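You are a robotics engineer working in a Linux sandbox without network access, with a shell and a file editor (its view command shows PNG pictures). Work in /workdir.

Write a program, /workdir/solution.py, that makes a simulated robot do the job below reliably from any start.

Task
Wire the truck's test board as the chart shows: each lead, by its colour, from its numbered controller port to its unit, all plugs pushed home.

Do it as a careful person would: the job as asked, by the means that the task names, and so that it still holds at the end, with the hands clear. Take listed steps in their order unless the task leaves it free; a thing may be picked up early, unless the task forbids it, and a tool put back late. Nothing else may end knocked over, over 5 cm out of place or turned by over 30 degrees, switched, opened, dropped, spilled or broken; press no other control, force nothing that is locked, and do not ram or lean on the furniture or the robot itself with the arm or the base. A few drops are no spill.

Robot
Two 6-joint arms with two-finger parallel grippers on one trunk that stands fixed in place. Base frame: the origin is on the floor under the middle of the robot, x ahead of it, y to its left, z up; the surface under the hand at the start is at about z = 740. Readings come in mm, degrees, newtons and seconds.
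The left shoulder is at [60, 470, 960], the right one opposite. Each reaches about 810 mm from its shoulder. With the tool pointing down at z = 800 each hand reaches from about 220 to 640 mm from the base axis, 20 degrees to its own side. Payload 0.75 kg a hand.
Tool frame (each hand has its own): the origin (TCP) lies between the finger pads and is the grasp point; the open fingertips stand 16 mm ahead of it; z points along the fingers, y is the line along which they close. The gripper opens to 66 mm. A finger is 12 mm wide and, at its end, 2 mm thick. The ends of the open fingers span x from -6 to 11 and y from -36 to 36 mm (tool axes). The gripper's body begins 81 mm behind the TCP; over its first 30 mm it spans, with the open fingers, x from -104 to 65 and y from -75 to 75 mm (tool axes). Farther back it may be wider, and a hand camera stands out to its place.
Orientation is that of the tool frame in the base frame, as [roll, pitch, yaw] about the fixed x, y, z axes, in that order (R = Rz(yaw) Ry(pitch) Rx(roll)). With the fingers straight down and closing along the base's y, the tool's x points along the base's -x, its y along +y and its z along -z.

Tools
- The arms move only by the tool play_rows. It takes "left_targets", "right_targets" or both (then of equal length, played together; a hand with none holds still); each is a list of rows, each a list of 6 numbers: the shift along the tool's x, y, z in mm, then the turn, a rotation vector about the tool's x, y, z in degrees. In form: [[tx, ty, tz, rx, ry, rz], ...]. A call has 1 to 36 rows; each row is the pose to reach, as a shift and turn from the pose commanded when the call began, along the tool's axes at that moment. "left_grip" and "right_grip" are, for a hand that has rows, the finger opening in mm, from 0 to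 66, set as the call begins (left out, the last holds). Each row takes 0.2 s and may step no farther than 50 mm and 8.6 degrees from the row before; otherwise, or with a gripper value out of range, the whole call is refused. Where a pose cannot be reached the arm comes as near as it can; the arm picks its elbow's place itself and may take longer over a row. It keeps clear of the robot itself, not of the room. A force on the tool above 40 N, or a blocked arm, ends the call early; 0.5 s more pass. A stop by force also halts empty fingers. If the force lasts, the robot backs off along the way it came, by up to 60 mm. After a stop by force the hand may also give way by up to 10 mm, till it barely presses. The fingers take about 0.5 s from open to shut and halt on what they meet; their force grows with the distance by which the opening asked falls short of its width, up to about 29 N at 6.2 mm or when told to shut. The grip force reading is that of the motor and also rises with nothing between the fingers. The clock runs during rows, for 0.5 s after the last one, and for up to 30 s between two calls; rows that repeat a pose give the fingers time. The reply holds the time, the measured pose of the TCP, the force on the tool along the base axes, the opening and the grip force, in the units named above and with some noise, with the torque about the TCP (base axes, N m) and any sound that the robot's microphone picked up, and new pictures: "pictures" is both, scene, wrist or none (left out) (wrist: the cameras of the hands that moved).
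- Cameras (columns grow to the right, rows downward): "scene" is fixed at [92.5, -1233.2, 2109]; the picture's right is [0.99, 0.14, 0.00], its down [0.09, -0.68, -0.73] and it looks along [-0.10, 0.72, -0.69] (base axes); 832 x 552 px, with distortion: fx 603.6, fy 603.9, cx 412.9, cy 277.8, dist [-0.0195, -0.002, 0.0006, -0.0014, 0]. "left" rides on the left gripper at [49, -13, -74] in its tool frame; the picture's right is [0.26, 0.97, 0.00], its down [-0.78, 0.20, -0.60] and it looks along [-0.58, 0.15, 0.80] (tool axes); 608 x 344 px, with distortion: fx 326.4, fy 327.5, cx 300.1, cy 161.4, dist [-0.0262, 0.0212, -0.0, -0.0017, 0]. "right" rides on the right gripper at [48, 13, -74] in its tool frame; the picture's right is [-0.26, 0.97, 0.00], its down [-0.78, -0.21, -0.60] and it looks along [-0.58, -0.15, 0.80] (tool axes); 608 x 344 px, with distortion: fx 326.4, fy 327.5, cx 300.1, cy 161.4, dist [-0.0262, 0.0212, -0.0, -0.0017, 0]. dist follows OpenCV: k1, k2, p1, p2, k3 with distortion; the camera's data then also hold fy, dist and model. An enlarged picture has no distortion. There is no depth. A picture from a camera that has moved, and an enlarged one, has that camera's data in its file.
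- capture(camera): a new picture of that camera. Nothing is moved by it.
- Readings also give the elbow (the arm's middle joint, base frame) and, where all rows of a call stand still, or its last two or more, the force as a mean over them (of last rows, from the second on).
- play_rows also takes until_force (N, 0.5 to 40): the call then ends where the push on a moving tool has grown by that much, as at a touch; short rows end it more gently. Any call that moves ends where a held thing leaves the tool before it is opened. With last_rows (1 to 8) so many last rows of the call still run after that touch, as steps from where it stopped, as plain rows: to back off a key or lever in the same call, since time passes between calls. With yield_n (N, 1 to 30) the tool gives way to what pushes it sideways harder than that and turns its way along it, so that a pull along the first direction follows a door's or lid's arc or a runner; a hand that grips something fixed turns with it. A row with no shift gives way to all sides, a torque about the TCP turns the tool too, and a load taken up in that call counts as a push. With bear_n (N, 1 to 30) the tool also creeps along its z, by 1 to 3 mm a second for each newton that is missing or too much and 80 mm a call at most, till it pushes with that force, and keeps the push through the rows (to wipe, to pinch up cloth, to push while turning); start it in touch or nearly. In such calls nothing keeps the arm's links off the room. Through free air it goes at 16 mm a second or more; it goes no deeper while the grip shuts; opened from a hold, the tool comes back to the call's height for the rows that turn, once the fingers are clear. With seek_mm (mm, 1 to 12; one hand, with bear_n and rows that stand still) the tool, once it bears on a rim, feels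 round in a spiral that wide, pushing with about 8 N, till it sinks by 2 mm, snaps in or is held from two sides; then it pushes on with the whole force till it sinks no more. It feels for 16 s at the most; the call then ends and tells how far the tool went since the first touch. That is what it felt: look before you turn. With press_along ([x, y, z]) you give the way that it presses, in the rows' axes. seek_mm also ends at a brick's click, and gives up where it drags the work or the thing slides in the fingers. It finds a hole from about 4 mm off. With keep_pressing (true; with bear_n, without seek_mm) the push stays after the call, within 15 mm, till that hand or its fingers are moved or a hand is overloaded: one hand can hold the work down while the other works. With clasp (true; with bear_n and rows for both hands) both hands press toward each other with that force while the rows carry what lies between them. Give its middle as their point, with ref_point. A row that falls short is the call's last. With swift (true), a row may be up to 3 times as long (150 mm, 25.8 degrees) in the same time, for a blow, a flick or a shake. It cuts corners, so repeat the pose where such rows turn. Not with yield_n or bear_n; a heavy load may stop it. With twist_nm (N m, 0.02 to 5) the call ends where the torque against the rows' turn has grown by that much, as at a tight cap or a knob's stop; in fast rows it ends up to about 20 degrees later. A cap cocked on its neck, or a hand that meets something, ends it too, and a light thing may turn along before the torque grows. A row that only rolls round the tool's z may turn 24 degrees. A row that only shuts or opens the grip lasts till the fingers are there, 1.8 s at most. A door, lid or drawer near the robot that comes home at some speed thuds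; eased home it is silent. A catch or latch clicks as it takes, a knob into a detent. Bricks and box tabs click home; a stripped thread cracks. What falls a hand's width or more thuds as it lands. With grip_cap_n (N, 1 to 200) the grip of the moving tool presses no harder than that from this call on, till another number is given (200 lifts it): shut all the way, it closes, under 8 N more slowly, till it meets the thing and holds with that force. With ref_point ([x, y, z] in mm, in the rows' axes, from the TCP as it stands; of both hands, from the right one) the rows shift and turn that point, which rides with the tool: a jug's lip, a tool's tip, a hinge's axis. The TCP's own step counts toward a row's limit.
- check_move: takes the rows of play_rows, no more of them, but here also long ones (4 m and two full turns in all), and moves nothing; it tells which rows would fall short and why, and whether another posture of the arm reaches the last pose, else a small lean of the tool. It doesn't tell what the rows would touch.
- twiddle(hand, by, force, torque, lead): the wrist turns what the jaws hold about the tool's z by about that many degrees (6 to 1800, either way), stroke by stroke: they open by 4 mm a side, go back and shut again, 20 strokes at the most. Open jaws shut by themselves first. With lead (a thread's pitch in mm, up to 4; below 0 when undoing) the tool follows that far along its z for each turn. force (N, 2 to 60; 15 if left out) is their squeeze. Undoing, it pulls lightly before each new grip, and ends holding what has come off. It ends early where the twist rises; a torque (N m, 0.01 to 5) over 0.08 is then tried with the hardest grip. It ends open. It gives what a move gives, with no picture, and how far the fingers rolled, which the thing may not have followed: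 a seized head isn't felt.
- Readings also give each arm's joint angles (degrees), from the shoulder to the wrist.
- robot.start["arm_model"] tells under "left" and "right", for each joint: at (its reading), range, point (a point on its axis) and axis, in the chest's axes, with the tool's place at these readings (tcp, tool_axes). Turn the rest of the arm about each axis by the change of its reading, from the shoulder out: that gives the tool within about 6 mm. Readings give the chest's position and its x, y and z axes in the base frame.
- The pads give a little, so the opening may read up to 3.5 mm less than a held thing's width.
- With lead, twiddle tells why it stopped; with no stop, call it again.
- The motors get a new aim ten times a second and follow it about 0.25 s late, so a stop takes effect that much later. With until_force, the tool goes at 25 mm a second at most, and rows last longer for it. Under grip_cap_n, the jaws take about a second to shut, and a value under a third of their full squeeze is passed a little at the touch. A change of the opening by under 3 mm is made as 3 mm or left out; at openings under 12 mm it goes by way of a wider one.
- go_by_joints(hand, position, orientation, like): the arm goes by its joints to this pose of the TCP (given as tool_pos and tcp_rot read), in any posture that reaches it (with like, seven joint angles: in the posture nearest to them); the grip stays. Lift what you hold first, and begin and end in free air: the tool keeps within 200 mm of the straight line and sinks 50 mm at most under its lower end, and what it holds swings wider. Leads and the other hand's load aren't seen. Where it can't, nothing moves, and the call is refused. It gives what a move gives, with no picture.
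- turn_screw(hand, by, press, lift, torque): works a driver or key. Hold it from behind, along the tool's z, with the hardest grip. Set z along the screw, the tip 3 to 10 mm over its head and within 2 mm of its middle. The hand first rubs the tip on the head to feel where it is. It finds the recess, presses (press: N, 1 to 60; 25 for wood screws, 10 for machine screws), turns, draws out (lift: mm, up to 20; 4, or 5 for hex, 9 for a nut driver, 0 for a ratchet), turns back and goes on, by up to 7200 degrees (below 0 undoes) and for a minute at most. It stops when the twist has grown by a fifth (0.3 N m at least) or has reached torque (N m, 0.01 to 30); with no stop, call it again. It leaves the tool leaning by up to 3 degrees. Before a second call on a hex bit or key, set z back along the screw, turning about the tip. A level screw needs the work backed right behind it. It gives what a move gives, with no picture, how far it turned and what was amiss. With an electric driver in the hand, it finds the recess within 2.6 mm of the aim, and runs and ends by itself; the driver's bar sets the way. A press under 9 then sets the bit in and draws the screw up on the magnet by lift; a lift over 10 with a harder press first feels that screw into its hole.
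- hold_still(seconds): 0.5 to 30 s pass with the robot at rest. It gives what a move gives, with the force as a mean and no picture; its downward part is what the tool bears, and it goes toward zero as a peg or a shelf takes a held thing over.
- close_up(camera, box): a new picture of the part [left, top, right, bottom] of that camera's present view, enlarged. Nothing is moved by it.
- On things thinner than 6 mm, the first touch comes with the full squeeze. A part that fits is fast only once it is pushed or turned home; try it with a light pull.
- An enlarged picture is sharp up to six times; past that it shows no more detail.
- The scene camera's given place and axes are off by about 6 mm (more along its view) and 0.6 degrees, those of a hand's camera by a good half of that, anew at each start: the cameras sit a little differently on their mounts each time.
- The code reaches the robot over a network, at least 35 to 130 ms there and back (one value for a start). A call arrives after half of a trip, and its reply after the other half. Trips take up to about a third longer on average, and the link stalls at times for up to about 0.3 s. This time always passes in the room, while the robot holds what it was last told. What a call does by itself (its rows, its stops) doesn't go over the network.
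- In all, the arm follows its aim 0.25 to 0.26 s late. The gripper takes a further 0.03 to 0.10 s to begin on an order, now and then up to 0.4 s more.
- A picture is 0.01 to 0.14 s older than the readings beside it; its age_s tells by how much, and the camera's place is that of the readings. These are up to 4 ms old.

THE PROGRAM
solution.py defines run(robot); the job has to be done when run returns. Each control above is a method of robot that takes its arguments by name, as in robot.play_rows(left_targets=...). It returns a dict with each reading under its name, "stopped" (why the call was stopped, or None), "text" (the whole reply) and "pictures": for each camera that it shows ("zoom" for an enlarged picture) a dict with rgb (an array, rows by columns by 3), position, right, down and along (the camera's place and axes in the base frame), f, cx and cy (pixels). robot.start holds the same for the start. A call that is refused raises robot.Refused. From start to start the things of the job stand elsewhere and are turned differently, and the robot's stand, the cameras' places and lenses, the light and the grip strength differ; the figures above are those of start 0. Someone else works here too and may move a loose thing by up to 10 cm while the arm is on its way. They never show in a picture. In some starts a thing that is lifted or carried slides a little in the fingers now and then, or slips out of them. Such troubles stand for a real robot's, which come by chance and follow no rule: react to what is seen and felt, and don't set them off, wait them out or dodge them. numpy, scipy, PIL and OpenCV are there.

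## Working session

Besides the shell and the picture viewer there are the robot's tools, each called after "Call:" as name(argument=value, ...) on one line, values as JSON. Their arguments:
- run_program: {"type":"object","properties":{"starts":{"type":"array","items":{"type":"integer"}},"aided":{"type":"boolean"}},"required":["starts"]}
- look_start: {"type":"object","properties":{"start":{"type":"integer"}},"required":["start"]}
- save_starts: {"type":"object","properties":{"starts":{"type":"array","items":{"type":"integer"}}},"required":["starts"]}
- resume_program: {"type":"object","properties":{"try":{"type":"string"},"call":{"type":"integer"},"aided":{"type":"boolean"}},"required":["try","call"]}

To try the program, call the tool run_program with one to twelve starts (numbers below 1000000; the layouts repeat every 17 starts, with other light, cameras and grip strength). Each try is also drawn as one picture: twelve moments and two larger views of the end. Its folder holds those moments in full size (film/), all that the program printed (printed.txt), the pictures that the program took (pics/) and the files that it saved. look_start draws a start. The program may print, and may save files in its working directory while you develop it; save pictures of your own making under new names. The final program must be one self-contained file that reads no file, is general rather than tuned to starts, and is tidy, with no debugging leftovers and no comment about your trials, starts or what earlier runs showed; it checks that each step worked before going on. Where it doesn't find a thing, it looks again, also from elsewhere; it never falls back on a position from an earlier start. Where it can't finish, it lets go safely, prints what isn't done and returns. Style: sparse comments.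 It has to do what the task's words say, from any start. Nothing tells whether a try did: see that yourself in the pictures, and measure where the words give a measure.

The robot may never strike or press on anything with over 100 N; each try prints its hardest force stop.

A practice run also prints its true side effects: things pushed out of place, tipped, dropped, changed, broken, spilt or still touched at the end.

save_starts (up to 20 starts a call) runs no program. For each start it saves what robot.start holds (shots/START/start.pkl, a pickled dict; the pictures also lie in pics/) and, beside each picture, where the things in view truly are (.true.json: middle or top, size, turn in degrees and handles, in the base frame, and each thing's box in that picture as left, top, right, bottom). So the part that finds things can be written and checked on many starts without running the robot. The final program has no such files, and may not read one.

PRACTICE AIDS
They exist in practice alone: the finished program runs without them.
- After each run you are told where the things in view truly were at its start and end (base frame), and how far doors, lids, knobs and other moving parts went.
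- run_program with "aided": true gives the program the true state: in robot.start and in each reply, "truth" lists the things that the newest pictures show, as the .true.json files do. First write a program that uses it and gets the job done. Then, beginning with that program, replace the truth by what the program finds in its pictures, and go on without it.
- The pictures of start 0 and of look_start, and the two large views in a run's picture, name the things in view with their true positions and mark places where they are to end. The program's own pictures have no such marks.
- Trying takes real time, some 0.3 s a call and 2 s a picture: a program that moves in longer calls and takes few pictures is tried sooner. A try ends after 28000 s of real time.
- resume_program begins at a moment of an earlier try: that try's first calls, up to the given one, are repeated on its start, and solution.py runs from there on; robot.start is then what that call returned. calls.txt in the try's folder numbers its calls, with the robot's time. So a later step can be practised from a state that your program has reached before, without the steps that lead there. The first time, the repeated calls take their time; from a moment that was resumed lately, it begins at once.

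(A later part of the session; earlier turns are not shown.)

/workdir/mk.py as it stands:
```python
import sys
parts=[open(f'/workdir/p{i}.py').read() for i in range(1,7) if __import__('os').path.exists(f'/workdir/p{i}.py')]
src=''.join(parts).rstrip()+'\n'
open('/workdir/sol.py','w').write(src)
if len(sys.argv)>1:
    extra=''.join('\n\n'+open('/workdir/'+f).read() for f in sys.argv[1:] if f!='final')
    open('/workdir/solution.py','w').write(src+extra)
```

```bash
cd /workdir && python mk.py final && awk 'length>100' solution.py; python -c "import ast;ast.parse(open('solution.py').read())" && mkdir -p old/v52 && cp p?.py solution.py old/v52/ && md5sum solution.py && diff old/v49/solution.py solution.py
```

```text
aff940e8496f11574e0da7f6fbc6fc20  solution.py
136a137
> PIN = lathe((11, 1.5), (21, 1.5))
477a479,483
>     @property
>     def empty(self):
>         """Whether the fingers have shut on nothing."""
>         return self.gap < 1.5
> 
1376c1382
<                 if arm.gap > 1.5:
---
>                 if not arm.empty:
1410c1416
<             if arm.gap > 1.5 and tool is not None and self.carry(arm, shifted(tool, 60 * UP)):
---
>             if not arm.empty and tool is not None and self.carry(arm, shifted(tool, 60 * UP)):
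1497c1503
<         """Whether another lead runs under the held plug, where it would be pinned."""
---
>         """Whether another lead runs under the held plug, behind its pin, and would be pinned."""
1501d1506
<         under = view.paint([place(plug, UNDER_BODY), place(plug, BODY)]) == 1
1503c1508,1510
<         return (under & opened(np.any(leads, axis=0), 1.8 * scale)).sum() > 8 * scale ** 2
---
>         zones = view.paint([place(plug, points) for points in (UNDER_BODY, PIN, BODY)])
>         zones = zones[opened(np.any(leads, axis=0), 1.8 * scale)]
>         return (zones == 1).sum() > 8 * scale ** 2 and (zones == 2).sum() < 4 * scale ** 2
1571c1578
<         """Takes a held plug from the lead-in to home. Gives its pose in the tool frame, or None.
---
>         """Takes a held plug from the lead-in to home. True if it is to be left in the socket.
1603,1604c1610
<                     stays = self.drive_home(arm, plug, grip, socket) or not self.withdraw(arm, rim)
<                     return grip if stays else None
---
>                     return self.drive_home(arm, plug, grip, socket) or not self.withdraw(arm, rim)
1610c1616
<         return None
---
>         return False
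1694c1700
<         """Carries a held plug to its socket, plugs it in and checks it. False if it isn't in."""
---
>         """Carries a held plug to its socket and checks it there. False if it isn't left there."""
1707,1708c1713
<         grip = self.plug_in(arm, plug, grip, socket)
<         if grip is None:
---
>         if not self.plug_in(arm, plug, grip, socket) and not arm.empty:
```

Call:
run_program(starts=[173,158,127,128,130,131,132,133,134,135,136,137])

```text
start 173: the program ran to its end; ended at 1065 s after 564 calls; force stops 0; side effects: none; picture: runs/052_start173/film.png
truly, at the start (base frame, mm): orange lead middle [343.0, 144.0, 743.0]; orange plug middle [333.0, 316.0, 746.0], turned -77.0 degrees; orange plug middle [352.0, -29.0, 746.0], turned -106.0 degrees; yellow lead middle [325.0, -37.0, 743.0]; yellow plug middle [299.0, 134.0, 746.0], turned -72.0 degrees; yellow plug middle [349.0, -208.0, 746.0], turned -101.0 degrees; red lead middle [408.0, 74.0, 743.0]; red plug middle [371.0, 241.0, 746.0], turned -38.0 degrees; red plug middle [450.0, -93.0, 746.0], turned -80.0 degrees; blue lead middle [419.0, -77.0, 743.0]; blue plug middle [452.0, 92.0, 746.0], turned -83.0 degrees; blue plug middle [384.0, -246.0, 746.0], turned -111.0 degrees; printed battery cover middle [430.0, 360.0, 749.0], turned -85.0 degrees; test board middle [555.0, 52.0, 768.0], turned -89.0 degrees; spares box right front ear middle [375.0, 437.0, 741.0], turned to -0.0 degrees (shut 90.0, open 0.0); spares box right side middle [464.0, 437.0, 741.0], turned to -0.0 degrees (shut 90.0, open 0.0)
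truly, at the end (base frame, mm): orange lead middle [544.0, 157.0, 849.0]; orange plug middle [524.0, 266.0, 784.0], turned 8.0 degrees; orange plug middle [537.0, 33.0, 786.0], turned 166.0 degrees; yellow lead middle [531.0, 92.0, 831.0]; yellow plug middle [536.0, 105.0, 787.0], turned -13.0 degrees; yellow plug middle [525.0, 181.0, 785.0], turned 77.0 degrees; red lead middle [540.0, 7.0, 808.0]; red plug middle [528.0, -79.0, 784.0], turned -25.0 degrees; red plug middle [537.0, -2.0, 786.0], turned 166.0 degrees; blue lead middle [531.0, -30.0, 824.0]; blue plug middle [529.0, -164.0, 785.0], turned -88.0 degrees; blue plug middle [536.0, 69.0, 787.0], turned -155.0 degrees; spares box inner wall middle [316.0, 550.0, 741.0], turned to -0.0 degrees (shut 90.0, open 0.0); spares box front wall middle [375.0, 550.0, 741.0], turned to -0.0 degrees (shut 90.0, open 0.0); printed battery cover middle [430.0, 360.0, 749.0], turned -85.0 degrees; spares box middle [464.0, 550.0, 741.0], turned -90.0 degrees
truly, parts that move: spares box right front ear turns from 90 (shut) to 0 (open) degrees: -0 at the start, -0 to -0 on the way, -0 at the end; spares box right side turns from 90 (shut) to 0 (open) degrees: -0 at the start, -0 to -0 on the way, -0 at the end; spares box right back ear turns from 90 (shut) to 0 (open) degrees: 0 at the start, 0 to 0 on the way, 0 at the end; spares box inner wall turns from 90 (shut) to 0 (open) degrees: -0 at the start, -0 to -0 on the way, -0 at the end; spares box front wall turns from 90 (shut) to 0 (open) degrees: -0 at the start, -0 to -0 on the way, -0 at the end; spares box wall top turns from 90 (shut) to 0 (open) degrees: -0 at the start, -0 to -0 on the way, -0 at the end

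start 158: the program ran to its end; ended at 1599 s after 764 calls; force stops 0; side effects: none; picture: runs/052_start158/film.png
truly, at the start (base frame, mm): orange lead middle [325.0, 30.0, 743.0]; orange plug middle [336.0, 203.0, 746.0], turned -80.0 degrees; orange plug middle [311.0, -142.0, 746.0], turned -95.0 degrees; yellow lead middle [314.0, -46.0, 743.0]; yellow plug middle [311.0, 127.0, 746.0], turned -73.0 degrees; yellow plug middle [314.0, -218.0, 746.0], turned -103.0 degrees; red lead middle [397.0, 10.0, 743.0]; red plug middle [383.0, 182.0, 746.0], turned -61.0 degrees; red plug middle [409.0, -162.0, 746.0], turned -114.0 degrees; blue lead middle [387.0, -119.0, 743.0]; blue plug middle [366.0, 52.0, 746.0], turned -63.0 degrees; blue plug middle [407.0, -291.0, 746.0], turned -101.0 degrees; printed battery cover middle [430.0, 310.0, 749.0], turned -85.0 degrees; spares box right front ear middle [375.0, 387.0, 741.0], turned to -0.0 degrees (shut 90.0, open 0.0); test board middle [558.0, -62.0, 768.0], turned -92.0 degrees; spares box right side middle [464.0, 387.0, 741.0], turned to -0.0 degrees (shut 90.0, open 0.0)
truly, at the end (base frame, mm): orange lead middle [509.0, 33.0, 813.0]; orange plug middle [536.0, 153.0, 785.0], turned -5.0 degrees; orange plug middle [538.0, -80.0, 787.0], turned -163.0 degrees; yellow lead middle [591.0, 26.0, 808.0]; yellow plug middle [520.0, 27.0, 758.0], turned 9.0 degrees; yellow plug middle [540.0, -8.0, 787.0], turned -79.0 degrees; red lead middle [518.0, -101.0, 815.0]; red plug middle [525.0, -192.0, 785.0], turned 101.0 degrees; red plug middle [538.0, -116.0, 787.0], turned -168.0 degrees; blue lead middle [534.0, -171.0, 825.0]; blue plug middle [522.0, -276.0, 785.0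], turned -3.0 degrees; spares box inner wall middle [316.0, 500.0, 741.0], turned to -0.0 degrees (shut 90.0, open 0.0); spares box wall top middle [345.0, 500.0, 741.0], turned to -0.0 degrees (shut 90.0, open 0.0); spares box front wall middle [375.0, 500.0, 741.0], turned to -0.0 degrees (shut 90.0, open 0.0); spares box right front ear middle [375.0, 387.0, 741.0], turned to -0.0 degrees (shut 90.0, open 0.0); spares box middle [464.0, 500.0, 741.0], turned -90.0 degrees
truly, parts that move: spares box right front ear turns from 90 (shut) to 0 (open) degrees: -0 at the start, -0 to -0 on the way, -0 at the end; spares box right side turns from 90 (shut) to 0 (open) degrees: -0 at the start, -0 to -0 on the way, -0 at the end; spares box right back ear turns from 90 (shut) to 0 (open) degrees: 0 at the start, 0 to 0 on the way, 0 at the end; spares box inner wall turns from 90 (shut) to 0 (open) degrees: -0 at the start, -0 to -0 on the way, -0 at the end; spares box wall top turns from 90 (shut) to 0 (open) degrees: -0 at the start, -0 to -0 on the way, -0 at the end; spares box front wall turns from 90 (shut) to 0 (open) degrees: -0 at the start, -0 to -0 on the way, -0 at the end; spares box right lid wing turns from 90 (shut) to 0 (open) degrees: 0 at the start, 0 to 0 on the way, 0 at the end
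Not done: the yellow lead is not home in the green unit

start 127: the program ran to its end; ended at 1179 s after 614 calls; force stops 0; side effects: none; picture: runs/052_start127/film.png
truly, at the start (base frame, mm): orange lead middle [282.0, 63.0, 743.0]; orange plug middle [317.0, -105.0, 746.0], turned -87.0 degrees; yellow lead middle [252.0, -8.0, 743.0]; yellow plug middle [266.0, -180.0, 746.0], turned -104.0 degrees; red lead middle [366.0, 75.0, 743.0]; red plug middle [353.0, 247.0, 746.0], turned -61.0 degrees; red plug middle [378.0, -97.0, 746.0], turned -114.0 degrees; blue lead middle [294.0, -12.0, 744.0]; blue plug middle [312.0, 158.0, 746.0], turned -108.0 degrees; blue plug middle [310.0, -182.0, 746.0], turned -131.0 degrees; test board middle [505.0, 72.0, 768.0], turned -85.0 degrees; printed battery cover middle [380.0, 410.0, 749.0], turned -85.0 degrees; wiring chart middle [759.0, 18.0, 873.0], turned -89.0 degrees
truly, at the end (base frame, mm): orange lead middle [480.0, 177.0, 849.0]; orange plug middle [458.0, 284.0, 785.0], turned 102.0 degrees; yellow lead middle [481.0, 139.0, 870.0]; yellow plug middle [466.0, 200.0, 785.0], turned 1.0 degrees; yellow plug middle [481.0, 125.0, 787.0], turned 79.0 degrees; red lead middle [507.0, -27.0, 874.0]; red plug middle [489.0, -60.0, 785.0], turned -160.0 degrees; blue lead middle [497.0, -21.0, 851.0]; blue plug middle [486.0, 89.0, 787.0], turned 78.0 degrees; blue plug middle [496.0, -144.0, 785.0], turned -162.0 degrees; spares box right front ear middle [325.0, 487.0, 741.0], turned to -0.0 degrees (shut 90.0, open 0.0); printed battery cover middle [380.0, 410.0, 749.0], turned -85.0 degrees; trailer wheel middle [465.0, -556.0, 790.0], turned -90.0 degrees; spares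 box right side middle [414.0, 487.0, 741.0], turned to -0.0 degrees (shut 90.0, open 0.0); spares box front wall middle [324.0, 600.0, 741.0], turned to -0.0 degrees (shut 90.0, open 0.0); spares box wall top middle [295.0, 600.0, 741.0], turned to -0.0 degrees (shut 90.0, open 0.0)
truly, parts that move: spares box right lid wing turns from 90 (shut) to 0 (open) degrees: 0 at the start, 0 to 0 on the way, 0 at the end; spares box right side turns from 90 (shut) to 0 (open) degrees: -0 at the start, -0 to -0 on the way, -0 at the end; spares box right front ear turns from 90 (shut) to 0 (open) degrees: -0 at the start, -0 to -0 on the way, -0 at the end; spares box front wall turns from 90 (shut) to 0 (open) degrees: -0 at the start, -0 to -0 on the way, -0 at the end; spares box wall top turns from 90 (shut) to 0 (open) degrees: -0 at the start, -0 to -0 on the way, -0 at the end; spares box inner wall turns from 90 (shut) to 0 (open) degrees: -0 at the start, -0 to -0 on the way, -0 at the end; spares box left front ear turns from 90 (shut) to 0 (open) degrees: -0 at the start, -0 to -0 on the way, -0 at the end; spares box right back ear turns from 90 (shut) to 0 (open) degrees: 0 at the start, 0 to 0 on the way, 0 at the end

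start 128: the program ran to its end; ended at 989 s after 545 calls; force stops 0; side effects: none; picture: runs/052_start128/film.png
truly, at the start (base frame, mm): orange lead middle [354.0, -1.0, 743.0]; orange plug middle [344.0, 172.0, 746.0], turned -38.0 degrees; orange plug middle [370.0, -173.0, 746.0], turned -171.0 degrees; yellow lead middle [324.0, -73.0, 743.0]; yellow plug middle [282.0, 94.0, 746.0], turned -62.0 degrees; yellow plug middle [363.0, -241.0, 746.0], turned -109.0 degrees; red lead middle [396.0, -78.0, 743.0]; red plug middle [377.0, 94.0, 746.0], turned -9.0 degrees; red plug middle [412.0, -250.0, 746.0], turned -160.0 degrees; blue lead middle [417.0, -142.0, 743.0]; blue plug middle [401.0, 30.0, 746.0], turned -56.0 degrees; blue plug middle [438.0, -314.0, 746.0], turned -103.0 degrees; test board middle [571.0, -86.0, 768.0], turned -85.0 degrees; printed battery cover middle [430.0, 260.0, 749.0], turned -85.0 degrees
truly, at the end (base frame, mm): orange lead middle [537.0, 1.0, 851.0]; orange plug middle [523.0, 125.0, 785.0], turned -10.0 degrees; orange plug middle [552.0, -107.0, 788.0], turned 110.0 degrees; yellow lead middle [550.0, 35.0, 866.0]; yellow plug middle [530.0, 40.0, 785.0], turned 79.0 degrees; yellow plug middle [547.0, -35.0, 787.0], turned -163.0 degrees; red lead middle [587.0, -148.0, 851.0]; red plug middle [556.0, -142.0, 786.0], turned 97.0 degrees; red plug middle [552.0, -219.0, 785.0], turned -175.0 degrees; blue lead middle [542.0, -196.0, 830.0]; blue plug middle [559.0, -304.0, 785.0], turned -9.0 degrees; blue plug middle [550.0, -71.0, 787.0], turned -161.0 degrees; spares box inner wall middle [316.0, 450.0, 741.0], turned to -0.0 degrees (shut 90.0, open 0.0); spares box wall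 top middle [345.0, 450.0, 741.0], turned to -0.0 degrees (shut 90.0, open 0.0); spares box front wall middle [375.0, 450.0, 741.0], turned to -0.0 degrees (shut 90.0, open 0.0); spares box left front ear middle [375.0, 563.0, 741.0], turned to -0.0 degrees (shut 90.0, open 0.0)
truly, parts that move: spares box right front ear turns from 90 (shut) to 0 (open) degrees: -0 at the start, -0 to -0 on the way, -0 at the end; spares box right side turns from 90 (shut) to 0 (open) degrees: -0 at the start, -0 to -0 on the way, -0 at the end; spares box inner wall turns from 90 (shut) to 0 (open) degrees: -0 at the start, -0 to -0 on the way, -0 at the end; spares box front wall turns from 90 (shut) to 0 (open) degrees: -0 at the start, -0 to -0 on the way, -0 at the end; spares box right back ear turns from 90 (shut) to 0 (open) degrees: 0 at the start, 0 to 0 on the way, 0 at the end; spares box right lid wing turns from 90 (shut) to 0 (open) degrees: 0 at the start, 0 to 0 on the way, 0 at the end; spares box left front ear turns from 90 (shut) to 0 (open) degrees: -0 at the start, -0 to -0 on the way, -0 at the end; spares box wall top turns from 90 (shut) to 0 (open) degrees: -0 at the start, -0 to -0 on the way, -0 at the end

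start 130: the program ran to its end; ended at 972 s after 564 calls; force stops 0; side effects: none; picture: runs/052_start130/film.png
truly, at the start (base frame, mm): orange lead middle [341.0, -35.0, 743.0]; orange plug middle [343.0, 138.0, 746.0], turned -81.0 degrees; orange plug middle [338.0, -207.0, 746.0], turned -110.0 degrees; yellow lead middle [306.0, -55.0, 743.0]; yellow plug middle [307.0, 118.0, 746.0], turned -80.0 degrees; yellow plug middle [304.0, -228.0, 746.0], turned -110.0 degrees; red lead middle [437.0, 43.0, 743.0]; red plug middle [409.0, 209.0, 746.0], turned -81.0 degrees; red plug middle [391.0, -112.0, 749.0], turned 16.0 degrees; blue lead middle [386.0, -54.0, 743.0]; blue plug middle [384.0, 117.0, 746.0], turned -65.0 degrees; blue plug middle [412.0, -224.0, 746.0], turned -103.0 degrees; test board middle [554.0, -9.0, 768.0], turned -94.0 degrees; printed battery cover middle [430.0, 360.0, 749.0], turned -85.0 degrees
truly, at the end (base frame, mm): orange lead middle [545.0, 99.0, 849.0]; orange plug middle [542.0, 207.0, 785.0], turned 81.0 degrees; orange plug middle [534.0, -26.0, 786.0], turned -170.0 degrees; yellow lead middle [559.0, 113.0, 864.0]; yellow plug middle [536.0, 123.0, 785.0], turned 70.0 degrees; yellow plug middle [540.0, 46.0, 787.0], turned -159.0 degrees; red lead middle [567.0, -86.0, 848.0]; red plug middle [531.0, -61.0, 786.0], turned -31.0 degrees; red plug middle [516.0, -137.0, 785.0], turned -80.0 degrees; blue lead middle [539.0, -95.0, 838.0]; blue plug middle [509.0, -221.0, 784.0], turned 9.0 degrees; blue plug middle [536.0, 10.0, 787.0], turned -170.0 degrees; spares box right front ear middle [375.0, 437.0, 741.0], turned to -0.0 degrees (shut 90.0, open 0.0); spares box inner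 wall middle [316.0, 550.0, 741.0], turned to -0.0 degrees (shut 90.0, open 0.0); spares box wall top middle [345.0, 550.0, 741.0], turned to -0.0 degrees (shut 90.0, open 0.0); spares box front wall middle [375.0, 550.0, 741.0], turned to -0.0 degrees (shut 90.0, open 0.0)
truly, parts that move: spares box right front ear turns from 90 (shut) to 0 (open) degrees: -0 at the start, -0 to -0 on the way, -0 at the end; spares box right side turns from 90 (shut) to 0 (open) degrees: -0 at the start, -0 to -0 on the way, -0 at the end; spares box right back ear turns from 90 (shut) to 0 (open) degrees: 0 at the start, 0 to 0 on the way, 0 at the end; spares box back wall turns from 90 (shut) to 0 (open) degrees: -0 at the start, -0 to -0 on the way, -0 at the end; spares box inner wall turns from 90 (shut) to 0 (open) degrees: -0 at the start, -0 to -0 on the way, -0 at the end; spares box wall top turns from 90 (shut) to 0 (open) degrees: -0 at the start, -0 to -0 on the way, -0 at the end; spares box front wall turns from 90 (shut) to 0 (open) degrees: -0 at the start, -0 to -0 on the way, -0 at the end

start 131: the program ran to its end; ended at 966 s after 547 calls; force stops 0; side effects: none; picture: runs/052_start131/film.png
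truly, at the start (base frame, mm): orange lead middle [360.0, 3.0, 743.0]; orange plug middle [378.0, 174.0, 746.0], turned -87.0 degrees; orange plug middle [341.0, -169.0, 746.0], turned -115.0 degrees; yellow lead middle [286.0, -25.0, 743.0]; yellow plug middle [278.0, -198.0, 746.0], turned -112.0 degrees; red lead middle [430.0, 128.0, 744.0]; red plug middle [406.0, 299.0, 746.0], turned -35.0 degrees; red plug middle [442.0, -43.0, 746.0], turned -78.0 degrees; blue lead middle [431.0, -16.0, 743.0]; blue plug middle [444.0, 156.0, 746.0], turned 32.0 degrees; blue plug middle [428.0, -188.0, 746.0], turned -120.0 degrees; test board middle [561.0, -10.0, 768.0], turned -89.0 degrees; printed battery cover middle [430.0, 360.0, 749.0], turned -85.0 degrees; spares box right front ear middle [375.0, 437.0, 741.0], turned to -0.0 degrees (shut 90.0, open 0.0); spares box right side middle [464.0, 437.0, 741.0], turned to -0.0 degrees (shut 90.0, open 0.0); leaf spring middle [630.0, -474.0, 767.0], turned -90.0 degrees
truly, at the end (base frame, mm): orange lead middle [541.0, 93.0, 852.0]; orange plug middle [528.0, 204.0, 785.0], turned -3.0 degrees; orange plug middle [542.0, -28.0, 787.0], turned -164.0 degrees; yellow lead middle [544.0, 110.0, 870.0]; yellow plug middle [530.0, 120.0, 785.0], turned -13.0 degrees; yellow plug middle [541.0, 43.0, 787.0], turned -152.0 degrees; red lead middle [545.0, -137.0, 850.0]; red plug middle [543.0, -64.0, 786.0], turned -24.0 degrees; red plug middle [534.0, -141.0, 785.0], turned 16.0 degrees; blue lead middle [545.0, -114.0, 851.0]; blue plug middle [542.0, 8.0, 786.0], turned -17.0 degrees; blue plug middle [535.0, -225.0, 785.0], turned -176.0 degrees; spares box right front ear middle [375.0, 437.0, 741.0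], turned to -0.0 degrees (shut 90.0, open 0.0); spares box inner wall middle [316.0, 550.0, 741.0], turned to -0.0 degrees (shut 90.0, open 0.0); spares box front wall middle [375.0, 550.0, 741.0], turned to -0.0 degrees (shut 90.0, open 0.0); printed battery cover middle [430.0, 360.0, 749.0], turned -85.0 degrees
truly, parts that move: spares box right front ear turns from 90 (shut) to 0 (open) degrees: -0 at the start, -0 to -0 on the way, -0 at the end; spares box right side turns from 90 (shut) to 0 (open) degrees: -0 at the start, -0 to -0 on the way, -0 at the end; spares box right back ear turns from 90 (shut) to 0 (open) degrees: 0 at the start, 0 to 0 on the way, 0 at the end; spares box inner wall turns from 90 (shut) to 0 (open) degrees: -0 at the start, -0 to -0 on the way, -0 at the end; spares box front wall turns from 90 (shut) to 0 (open) degrees: -0 at the start, -0 to -0 on the way, -0 at the end; spares box wall top turns from 90 (shut) to 0 (open) degrees: -0 at the start, -0 to -0 on the way, -0 at the end

start 132: the program ran to its end; ended at 1041 s after 552 calls; force stops 0; side effects: none; picture: runs/052_start132/film.png
truly, at the start (base frame, mm): orange lead middle [253.0, 130.0, 743.0]; yellow lead middle [280.0, 57.0, 743.0]; yellow plug middle [265.0, 229.0, 746.0], turned -75.0 degrees; yellow plug middle [293.0, -115.0, 746.0], turned -105.0 degrees; red lead middle [378.0, 159.0, 743.0]; red plug middle [369.0, -13.0, 746.0], turned -121.0 degrees; blue lead middle [350.0, 18.0, 743.0]; blue plug middle [368.0, -154.0, 746.0], turned -101.0 degrees; printed battery cover middle [380.0, 410.0, 749.0], turned -85.0 degrees; test board middle [522.0, 38.0, 768.0], turned -90.0 degrees; spares box right side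 middle [414.0, 487.0, 741.0], turned to -0.0 degrees (shut 90.0, open 0.0); spares box right back ear middle [502.0, 487.0, 741.0], turned to 0.0 degrees (shut 90.0, open 0.0); spares box right front ear middle [325.0, 487.0, 741.0], turned to -0.0 degrees (shut 90.0, open 0.0); spares box right lid wing middle [592.0, 498.0, 741.0], turned to 0.0 degrees (shut 90.0, open 0.0); wiring chart middle [741.0, 12.0, 873.0], turned -93.0 degrees; spares box middle [414.0, 600.0, 741.0], turned -90.0 degrees
truly, at the end (base frame, mm): orange lead middle [505.0, 145.0, 850.0]; orange plug middle [495.0, 253.0, 784.0], turned 98.0 degrees; orange plug middle [503.0, 20.0, 787.0], turned 164.0 degrees; yellow lead middle [520.0, 156.0, 866.0]; yellow plug middle [495.0, 169.0, 785.0], turned -2.0 degrees; yellow plug middle [504.0, 92.0, 787.0], turned 164.0 degrees; red lead middle [526.0, -78.0, 851.0]; red plug middle [503.0, -16.0, 786.0], turned -14.0 degrees; red plug middle [492.0, -92.0, 785.0], turned 145.0 degrees; blue lead middle [507.0, -54.0, 850.0]; blue plug middle [504.0, 56.0, 786.0], turned 75.0 degrees; blue plug middle [492.0, -177.0, 785.0], turned 180.0 degrees; printed battery cover middle [380.0, 410.0, 749.0], turned -85.0 degrees; spares box right front ear middle [325.0, 487.0, 741.0], turned to -0.0 degrees (shut 90.0, open 0.0); trailer wheel middle [465.0, -556.0, 790.0], turned -90.0 degrees; spares box right side middle [414.0, 487.0, 741.0], turned to -0.0 degrees (shut 90.0, open 0.0)
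truly, parts that move: spares box right side turns from 90 (shut) to 0 (open) degrees: -0 at the start, -0 to -0 on the way, -0 at the end; spares box right back ear turns from 90 (shut) to 0 (open) degrees: 0 at the start, 0 to 0 on the way, 0 at the end; spares box right front ear turns from 90 (shut) to 0 (open) degrees: -0 at the start, -0 to -0 on the way, -0 at the end; spares box right lid wing turns from 90 (shut) to 0 (open) degrees: 0 at the start, 0 to 0 on the way, 0 at the end; spares box front wall turns from 90 (shut) to 0 (open) degrees: -0 at the start, -0 to -0 on the way, -0 at the end; spares box wall top turns from 90 (shut) to 0 (open) degrees: -0 at the start, -0 to -0 on the way, -0 at the end; spares box inner wall turns from 90 (shut) to 0 (open) degrees: -0 at the start, -0 to -0 on the way, -0 at the end

start 133: the program ran to its end; ended at 876 s after 492 calls; force stops 0; side effects: none; picture: runs/052_start133/film.png
truly, at the start (base frame, mm): orange lead middle [280.0, 51.0, 743.0]; orange plug middle [310.0, -119.0, 746.0], turned -105.0 degrees; yellow lead middle [288.0, -135.0, 743.0]; yellow plug middle [268.0, 37.0, 746.0], turned -71.0 degrees; yellow plug middle [307.0, -307.0, 746.0], turned -102.0 degrees; red lead middle [335.0, -15.0, 743.0]; red plug middle [341.0, 158.0, 746.0], turned -37.0 degrees; red plug middle [326.0, -188.0, 746.0], turned -138.0 degrees; blue lead middle [352.0, -76.0, 743.0]; blue plug middle [333.0, 95.0, 746.0], turned -82.0 degrees; blue plug middle [367.0, -248.0, 746.0], turned -95.0 degrees; printed battery cover middle [380.0, 310.0, 749.0], turned -85.0 degrees; test board middle [517.0, -7.0, 768.0], turned -82.0 degrees; spares box right front ear middle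 [325.0, 387.0, 741.0], turned to -0.0 degrees (shut 90.0, open 0.0); spares box right side middle [414.0, 387.0, 741.0], turned to -0.0 degrees (shut 90.0, open 0.0); spares box right back ear middle [502.0, 387.0, 741.0], turned to 0.0 degrees (shut 90.0, open 0.0)
truly, at the end (base frame, mm): orange lead middle [484.0, 94.0, 852.0]; orange plug middle [461.0, 202.0, 785.0], turned 80.0 degrees; orange plug middle [501.0, -28.0, 787.0], turned -158.0 degrees; yellow lead middle [485.0, 108.0, 870.0]; yellow plug middle [472.0, 118.0, 785.0], turned -8.0 degrees; yellow plug middle [492.0, 43.0, 787.0], turned -159.0 degrees; red lead middle [512.0, -143.0, 839.0]; red plug middle [505.0, -63.0, 787.0], turned -19.0 degrees; red plug middle [504.0, -140.0, 785.0], turned -170.0 degrees; blue lead middle [513.0, -103.0, 852.0]; blue plug middle [496.0, 8.0, 786.0], turned 110.0 degrees; blue plug middle [516.0, -224.0, 785.0], turned -174.0 degrees; spares box front wall middle [325.0, 500.0, 741.0], turned to -0.0 degrees (shut 90.0, open 0.0); spares box wall top middle [295.0, 500.0, 741.0], turned to -0.0 degrees (shut 90.0, open 0.0); spares box right front ear middle [325.0, 387.0, 741.0], turned to -0.0 degrees (shut 90.0, open 0.0); spares box inner wall middle [266.0, 500.0, 741.0], turned to -0.0 degrees (shut 90.0, open 0.0)
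truly, parts that move: spares box right front ear turns from 90 (shut) to 0 (open) degrees: -0 at the start, -0 to -0 on the way, -0 at the end; spares box right side turns from 90 (shut) to 0 (open) degrees: -0 at the start, -0 to -0 on the way, -0 at the end; spares box right back ear turns from 90 (shut) to 0 (open) degrees: 0 at the start, 0 to 0 on the way, 0 at the end; spares box front wall turns from 90 (shut) to 0 (open) degrees: -0 at the start, -0 to -0 on the way, -0 at the end; spares box inner wall turns from 90 (shut) to 0 (open) degrees: -0 at the start, -0 to -0 on the way, -0 at the end; spares box wall top turns from 90 (shut) to 0 (open) degrees: -0 at the start, -0 to -0 on the way, -0 at the end

start 134: the program ran to its end; ended at 1093 s after 619 calls; force stops 0; side effects: none; picture: runs/052_start134/film.png
truly, at the start (base frame, mm): orange lead middle [334.0, 215.0, 743.0]; orange plug middle [349.0, 387.0, 746.0], turned -86.0 degrees; orange plug middle [316.0, 43.0, 746.0], turned -114.0 degrees; yellow lead middle [280.0, 140.0, 743.0]; yellow plug middle [271.0, 313.0, 746.0], turned -77.0 degrees; yellow plug middle [288.0, -32.0, 746.0], turned -106.0 degrees; red lead middle [382.0, 196.0, 743.0]; red plug middle [385.0, 369.0, 746.0], turned -67.0 degrees; red plug middle [377.0, 24.0, 746.0], turned -119.0 degrees; blue lead middle [360.0, 93.0, 743.0]; blue plug middle [350.0, 266.0, 746.0], turned -71.0 degrees; blue plug middle [367.0, -79.0, 746.0], turned -104.0 degrees; test board middle [494.0, 126.0, 768.0], turned -87.0 degrees; printed battery cover middle [380.0, 460.0, 749.0], turned -85.0 degrees; spares box right front ear middle [325.0, 537.0, 741.0], turned to -0.0 degrees (shut 90.0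, open 0.0); spares box right side middle [414.0, 537.0, 741.0], turned to -0.0 degrees (shut 90.0, open 0.0)
truly, at the end (base frame, mm): orange lead middle [466.0, 206.0, 801.0]; orange plug middle [478.0, 107.0, 787.0], turned -15.0 degrees; orange plug middle [456.0, 338.0, 785.0], turned -147.0 degrees; yellow lead middle [490.0, 243.0, 866.0]; yellow plug middle [460.0, 254.0, 785.0], turned 5.0 degrees; yellow plug middle [474.0, 178.0, 787.0], turned 168.0 degrees; red lead middle [501.0, -4.0, 831.0]; red plug middle [473.0, -6.0, 784.0], turned -12.0 degrees; red plug middle [479.0, 71.0, 787.0], turned -101.0 degrees; blue lead middle [484.0, 21.0, 853.0]; blue plug middle [475.0, 142.0, 788.0], turned -10.0 degrees; blue plug middle [477.0, -91.0, 785.0], turned -162.0 degrees; printed battery cover middle [380.0, 460.0, 749.0], turned -85.0 degrees; trailer wheel middle [465.0, -506.0, 790.0], turned -90.0 degrees; spares box right side middle [414.0, 537.0, 741.0], turned to -0.0 degrees (shut 90.0, open 0.0); wheel cradle middle [465.0, -535.0, 751.0], turned -90.0 degrees
truly, parts that move: spares box right front ear turns from 90 (shut) to 0 (open) degrees: -0 at the start, -0 to -0 on the way, -0 at the end; spares box right side turns from 90 (shut) to 0 (open) degrees: -0 at the start, -0 to -0 on the way, -0 at the end; spares box wall top turns from 90 (shut) to 0 (open) degrees: -0 at the start, -0 to -0 on the way, -0 at the end; spares box right back ear turns from 90 (shut) to 0 (open) degrees: 0 at the start, 0 to 0 on the way, 0 at the end

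start 135: the program ran to its end; ended at 916 s after 520 calls; force stops 0; side effects: none; picture: runs/052_start135/film.png
truly, at the start (base frame, mm): orange lead middle [292.0, 40.0, 743.0]; orange plug middle [290.0, -133.0, 746.0], turned -110.0 degrees; yellow lead middle [253.0, 17.0, 743.0]; yellow plug middle [259.0, -156.0, 746.0], turned -107.0 degrees; red lead middle [368.0, 0.0, 743.0]; red plug middle [378.0, 173.0, 746.0], turned -69.0 degrees; red plug middle [356.0, -172.0, 746.0], turned -122.0 degrees; blue lead middle [323.0, -118.0, 743.0]; blue plug middle [338.0, 55.0, 746.0], turned -76.0 degrees; blue plug middle [307.0, -290.0, 746.0], turned -112.0 degrees; printed battery cover middle [380.0, 310.0, 749.0], turned -85.0 degrees; test board middle [512.0, -61.0, 768.0], turned -97.0 degrees; spares box right front ear middle [325.0, 387.0, 741.0], turned to -0.0 degrees (shut 90.0, open 0.0); spares box right side middle [414.0, 387.0, 741.0], turned to -0.0 degrees (shut 90.0, open 0.0)
truly, at the end (base frame, mm): orange lead middle [509.0, 46.0, 850.0]; orange plug middle [509.0, 155.0, 785.0], turned 79.0 degrees; orange plug middle [492.0, -77.0, 787.0], turned -174.0 degrees; yellow lead middle [502.0, 65.0, 867.0]; yellow plug middle [499.0, 72.0, 785.0], turned 67.0 degrees; yellow plug middle [501.0, -6.0, 786.0], turned -171.0 degrees; red lead middle [496.0, -127.0, 868.0]; red plug middle [488.0, -113.0, 787.0], turned 99.0 degrees; red plug middle [469.0, -187.0, 785.0], turned -174.0 degrees; blue lead middle [459.0, -165.0, 825.0]; blue plug middle [459.0, -271.0, 785.0], turned -8.0 degrees; blue plug middle [496.0, -42.0, 787.0], turned -172.0 degrees; spares box front wall middle [325.0, 500.0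, 741.0], turned to -0.0 degrees (shut 90.0, open 0.0); spares box wall top middle [295.0, 500.0, 741.0], turned to -0.0 degrees (shut 90.0, open 0.0); spares box right front ear middle [325.0, 387.0, 741.0], turned to -0.0 degrees (shut 90.0, open 0.0); spares box inner wall middle [266.0, 500.0, 741.0], turned to -0.0 degrees (shut 90.0, open 0.0)
truly, parts that move: spares box right front ear turns from 90 (shut) to 0 (open) degrees: -0 at the start, -0 to -0 on the way, -0 at the end; spares box right side turns from 90 (shut) to 0 (open) degrees: -0 at the start, -0 to -0 on the way, -0 at the end; spares box front wall turns from 90 (shut) to 0 (open) degrees: -0 at the start, -0 to -0 on the way, -0 at the end; spares box right lid wing turns from 90 (shut) to 0 (open) degrees: 0 at the start, 0 to 0 on the way, 0 at the end; spares box wall top turns from 90 (shut) to 0 (open) degrees: -0 at the start, -0 to -0 on the way, -0 at the end; spares box inner wall turns from 90 (shut) to 0 (open) degrees: -0 at the start, -0 to -0 on the way, -0 at the end; spares box left front ear turns from 90 (shut) to 0 (open) degrees: -0 at the start, -0 to -0 on the way, -0 at the end; spares box right back ear turns from 90 (shut) to 0 (open) degrees: 0 at the start, 0 to 0 on the way, 0 at the end

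start 136: the program ran to its end; ended at 875 s after 504 calls; force stops 0; side effects: none; picture: runs/052_start136/film.png
truly, at the start (base frame, mm): orange lead middle [363.0, 22.0, 743.0]; orange plug middle [376.0, 194.0, 746.0], turned -84.0 degrees; orange plug middle [351.0, -150.0, 746.0], turned -107.0 degrees; yellow lead middle [277.0, 9.0, 743.0]; yellow plug middle [279.0, -164.0, 746.0], turned -108.0 degrees; red lead middle [428.0, 51.0, 743.0]; red plug middle [444.0, 223.0, 746.0], turned -70.0 degrees; red plug middle [411.0, -121.0, 746.0], turned -125.0 degrees; blue lead middle [378.0, -67.0, 743.0]; blue plug middle [408.0, 103.0, 746.0], turned -67.0 degrees; blue plug middle [338.0, -234.0, 746.0], turned -127.0 degrees; printed battery cover middle [430.0, 360.0, 749.0], turned -85.0 degrees; spares box right front ear middle [375.0, 437.0, 741.0], turned to -0.0 degrees (shut 90.0, open 0.0); test board middle [572.0, -1.0, 768.0], turned -95.0 degrees; spares box right side middle [464.0, 437.0, 741.0], turned to -0.0 degrees (shut 90.0, open 0.0)
truly, at the end (base frame, mm): orange lead middle [556.0, 108.0, 851.0]; orange plug middle [564.0, 216.0, 785.0], turned -9.0 degrees; orange plug middle [553.0, -17.0, 787.0], turned -170.0 degrees; yellow lead middle [573.0, 119.0, 869.0]; yellow plug middle [557.0, 131.0, 785.0], turned 70.0 degrees; yellow plug middle [560.0, 54.0, 787.0], turned 159.0 degrees; red lead middle [556.0, -103.0, 874.0]; red plug middle [550.0, -53.0, 786.0], turned -21.0 degrees; red plug middle [533.0, -128.0, 785.0], turned -172.0 degrees; blue lead middle [545.0, -105.0, 851.0]; blue plug middle [556.0, 19.0, 787.0], turned -21.0 degrees; blue plug middle [524.0, -212.0, 785.0],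 turned 89.0 degrees; spares box right front ear middle [375.0, 437.0, 741.0], turned to -0.0 degrees (shut 90.0, open 0.0); spares box inner wall middle [316.0, 550.0, 741.0], turned to -0.0 degrees (shut 90.0, open 0.0); spares box wall top middle [345.0, 550.0, 741.0], turned to -0.0 degrees (shut 90.0, open 0.0); spares box front wall middle [375.0, 550.0, 741.0], turned to -0.0 degrees (shut 90.0, open 0.0)
truly, parts that move: spares box right front ear turns from 90 (shut) to 0 (open) degrees: -0 at the start, -0 to -0 on the way, -0 at the end; spares box right side turns from 90 (shut) to 0 (open) degrees: -0 at the start, -0 to -0 on the way, -0 at the end; spares box right back ear turns from 90 (shut) to 0 (open) degrees: 0 at the start, 0 to 0 on the way, 0 at the end; spares box right lid wing turns from 90 (shut) to 0 (open) degrees: 0 at the start, 0 to 0 on the way, 0 at the end; spares box inner wall turns from 90 (shut) to 0 (open) degrees: -0 at the start, -0 to -0 on the way, -0 at the end; spares box wall top turns from 90 (shut) to 0 (open) degrees: -0 at the start, -0 to -0 on the way, -0 at the end; spares box front wall turns from 90 (shut) to 0 (open) degrees: -0 at the start, -0 to -0 on the way, -0 at the end

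start 137: the program ran to its end; ended at 1004 s after 605 calls; force stops 0; side effects: none; picture: runs/052_start137/film.png
truly, at the start (base frame, mm): orange lead middle [303.0, 85.0, 743.0]; orange plug middle [282.0, 256.0, 746.0], turned -68.0 degrees; orange plug middle [324.0, -86.0, 746.0], turned -87.0 degrees; yellow lead middle [283.0, 82.0, 744.0]; yellow plug middle [320.0, 248.0, 746.0], turned -89.0 degrees; red lead middle [386.0, 24.0, 743.0]; red plug middle [370.0, 197.0, 746.0], turned -60.0 degrees; red plug middle [400.0, -148.0, 746.0], turned -113.0 degrees; blue lead middle [298.0, -17.0, 747.0]; blue plug middle [323.0, 155.0, 746.0], turned -35.0 degrees; test board middle [516.0, 96.0, 768.0], turned -90.0 degrees; printed battery cover middle [380.0, 410.0, 749.0], turned -85.0 degrees; spares box right front ear middle [325.0, 487.0, 741.0], turned to -0.0 degrees (shut 90.0, open 0.0); spares box right side middle [414.0, 487.0, 741.0], turned to -0.0 degrees (shut 90.0, open 0.0)
truly, at the end (base frame, mm): orange lead middle [492.0, 203.0, 849.0]; orange plug middle [486.0, 311.0, 785.0], turned 99.0 degrees; orange plug middle [498.0, 78.0, 787.0], turned 164.0 degrees; yellow lead middle [514.0, 159.0, 863.0]; yellow plug middle [487.0, 226.0, 785.0], turned 1.0 degrees; yellow plug middle [498.0, 150.0, 786.0], turned 76.0 degrees; red lead middle [507.0, 16.0, 874.0]; red plug middle [498.0, 42.0, 786.0], turned -16.0 degrees; red plug middle [489.0, -34.0, 785.0], turned -164.0 degrees; blue lead middle [498.0, 0.0, 853.0]; blue plug middle [498.0, 114.0, 786.0], turned 166.0 degrees; blue plug middle [489.0, -119.0, 785.0], turned 107.0 degrees; printed battery cover middle [380.0, 410.0, 749.0],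 turned -85.0 degrees; spares box right front ear middle [325.0, 487.0, 741.0], turned to -0.0 degrees (shut 90.0, open 0.0); trailer wheel middle [465.0, -556.0, 790.0], turned -90.0 degrees; spares box right side middle [414.0, 487.0, 741.0], turned to -0.0 degrees (shut 90.0, open 0.0)
truly, parts that move: spares box right front ear turns from 90 (shut) to 0 (open) degrees: -0 at the start, -0 to -0 on the way, -0 at the end; spares box right side turns from 90 (shut) to 0 (open) degrees: -0 at the start, -0 to -0 on the way, -0 at the end; spares box right back ear turns from 90 (shut) to 0 (open) degrees: 0 at the start, 0 to 0 on the way, 0 at the end; spares box front wall turns from 90 (shut) to 0 (open) degrees: -0 at the start, -0 to -0 on the way, -0 at the end; spares box wall top turns from 90 (shut) to 0 (open) degrees: -0 at the start, -0 to -0 on the way, -0 at the end; spares box inner wall turns from 90 (shut) to 0 (open) degrees: -0 at the start, -0 to -0 on the way, -0 at the end; spares box right lid wing turns from 90 (shut) to 0 (open) degrees: 0 at the start, 0 to 0 on the way, 0 at the end
```

```bash
cd /workdir && ls && md5sum solution.py && ls -d */ | head -50
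```

```text
an.sh
ba0.py
ba1.py
cal.py
cases.pkl
cov.pkl
cov.py
dev.py
dev2.py
dev3.py
e1.py
e10.py
e11.py
e12.py
e2.py
e3.py
e4.py
e5.py
e6.py
e7.py
e8.py
e9.py
ed.py
ed1.py
grid.py
lg.sh
lib0.py
lib1.py
log.txt
mk.py
mont.py
off.py
old
p1.py
p2.py
p3.py
p4.py
p5.py
p6.py
pics
pinch
plot.py
runs
shots
sol.py
solution.py
start0
t.py
t1.py
t10.py
t11.py
t12.py
t13.py
t14.pkl
t14.py
t15.py
t16.py
t17.py
t2.py
t3.py
t4.py
t5.py
t6.py
t7.pkl
t7.py
t8.py
t9.py
v
vw.py
wind.pkl
wind.py
wind2.py
aff940e8496f11574e0da7f6fbc6fc20  solution.py
old/
pics/
pinch/
runs/
shots/
start0/
v/
```

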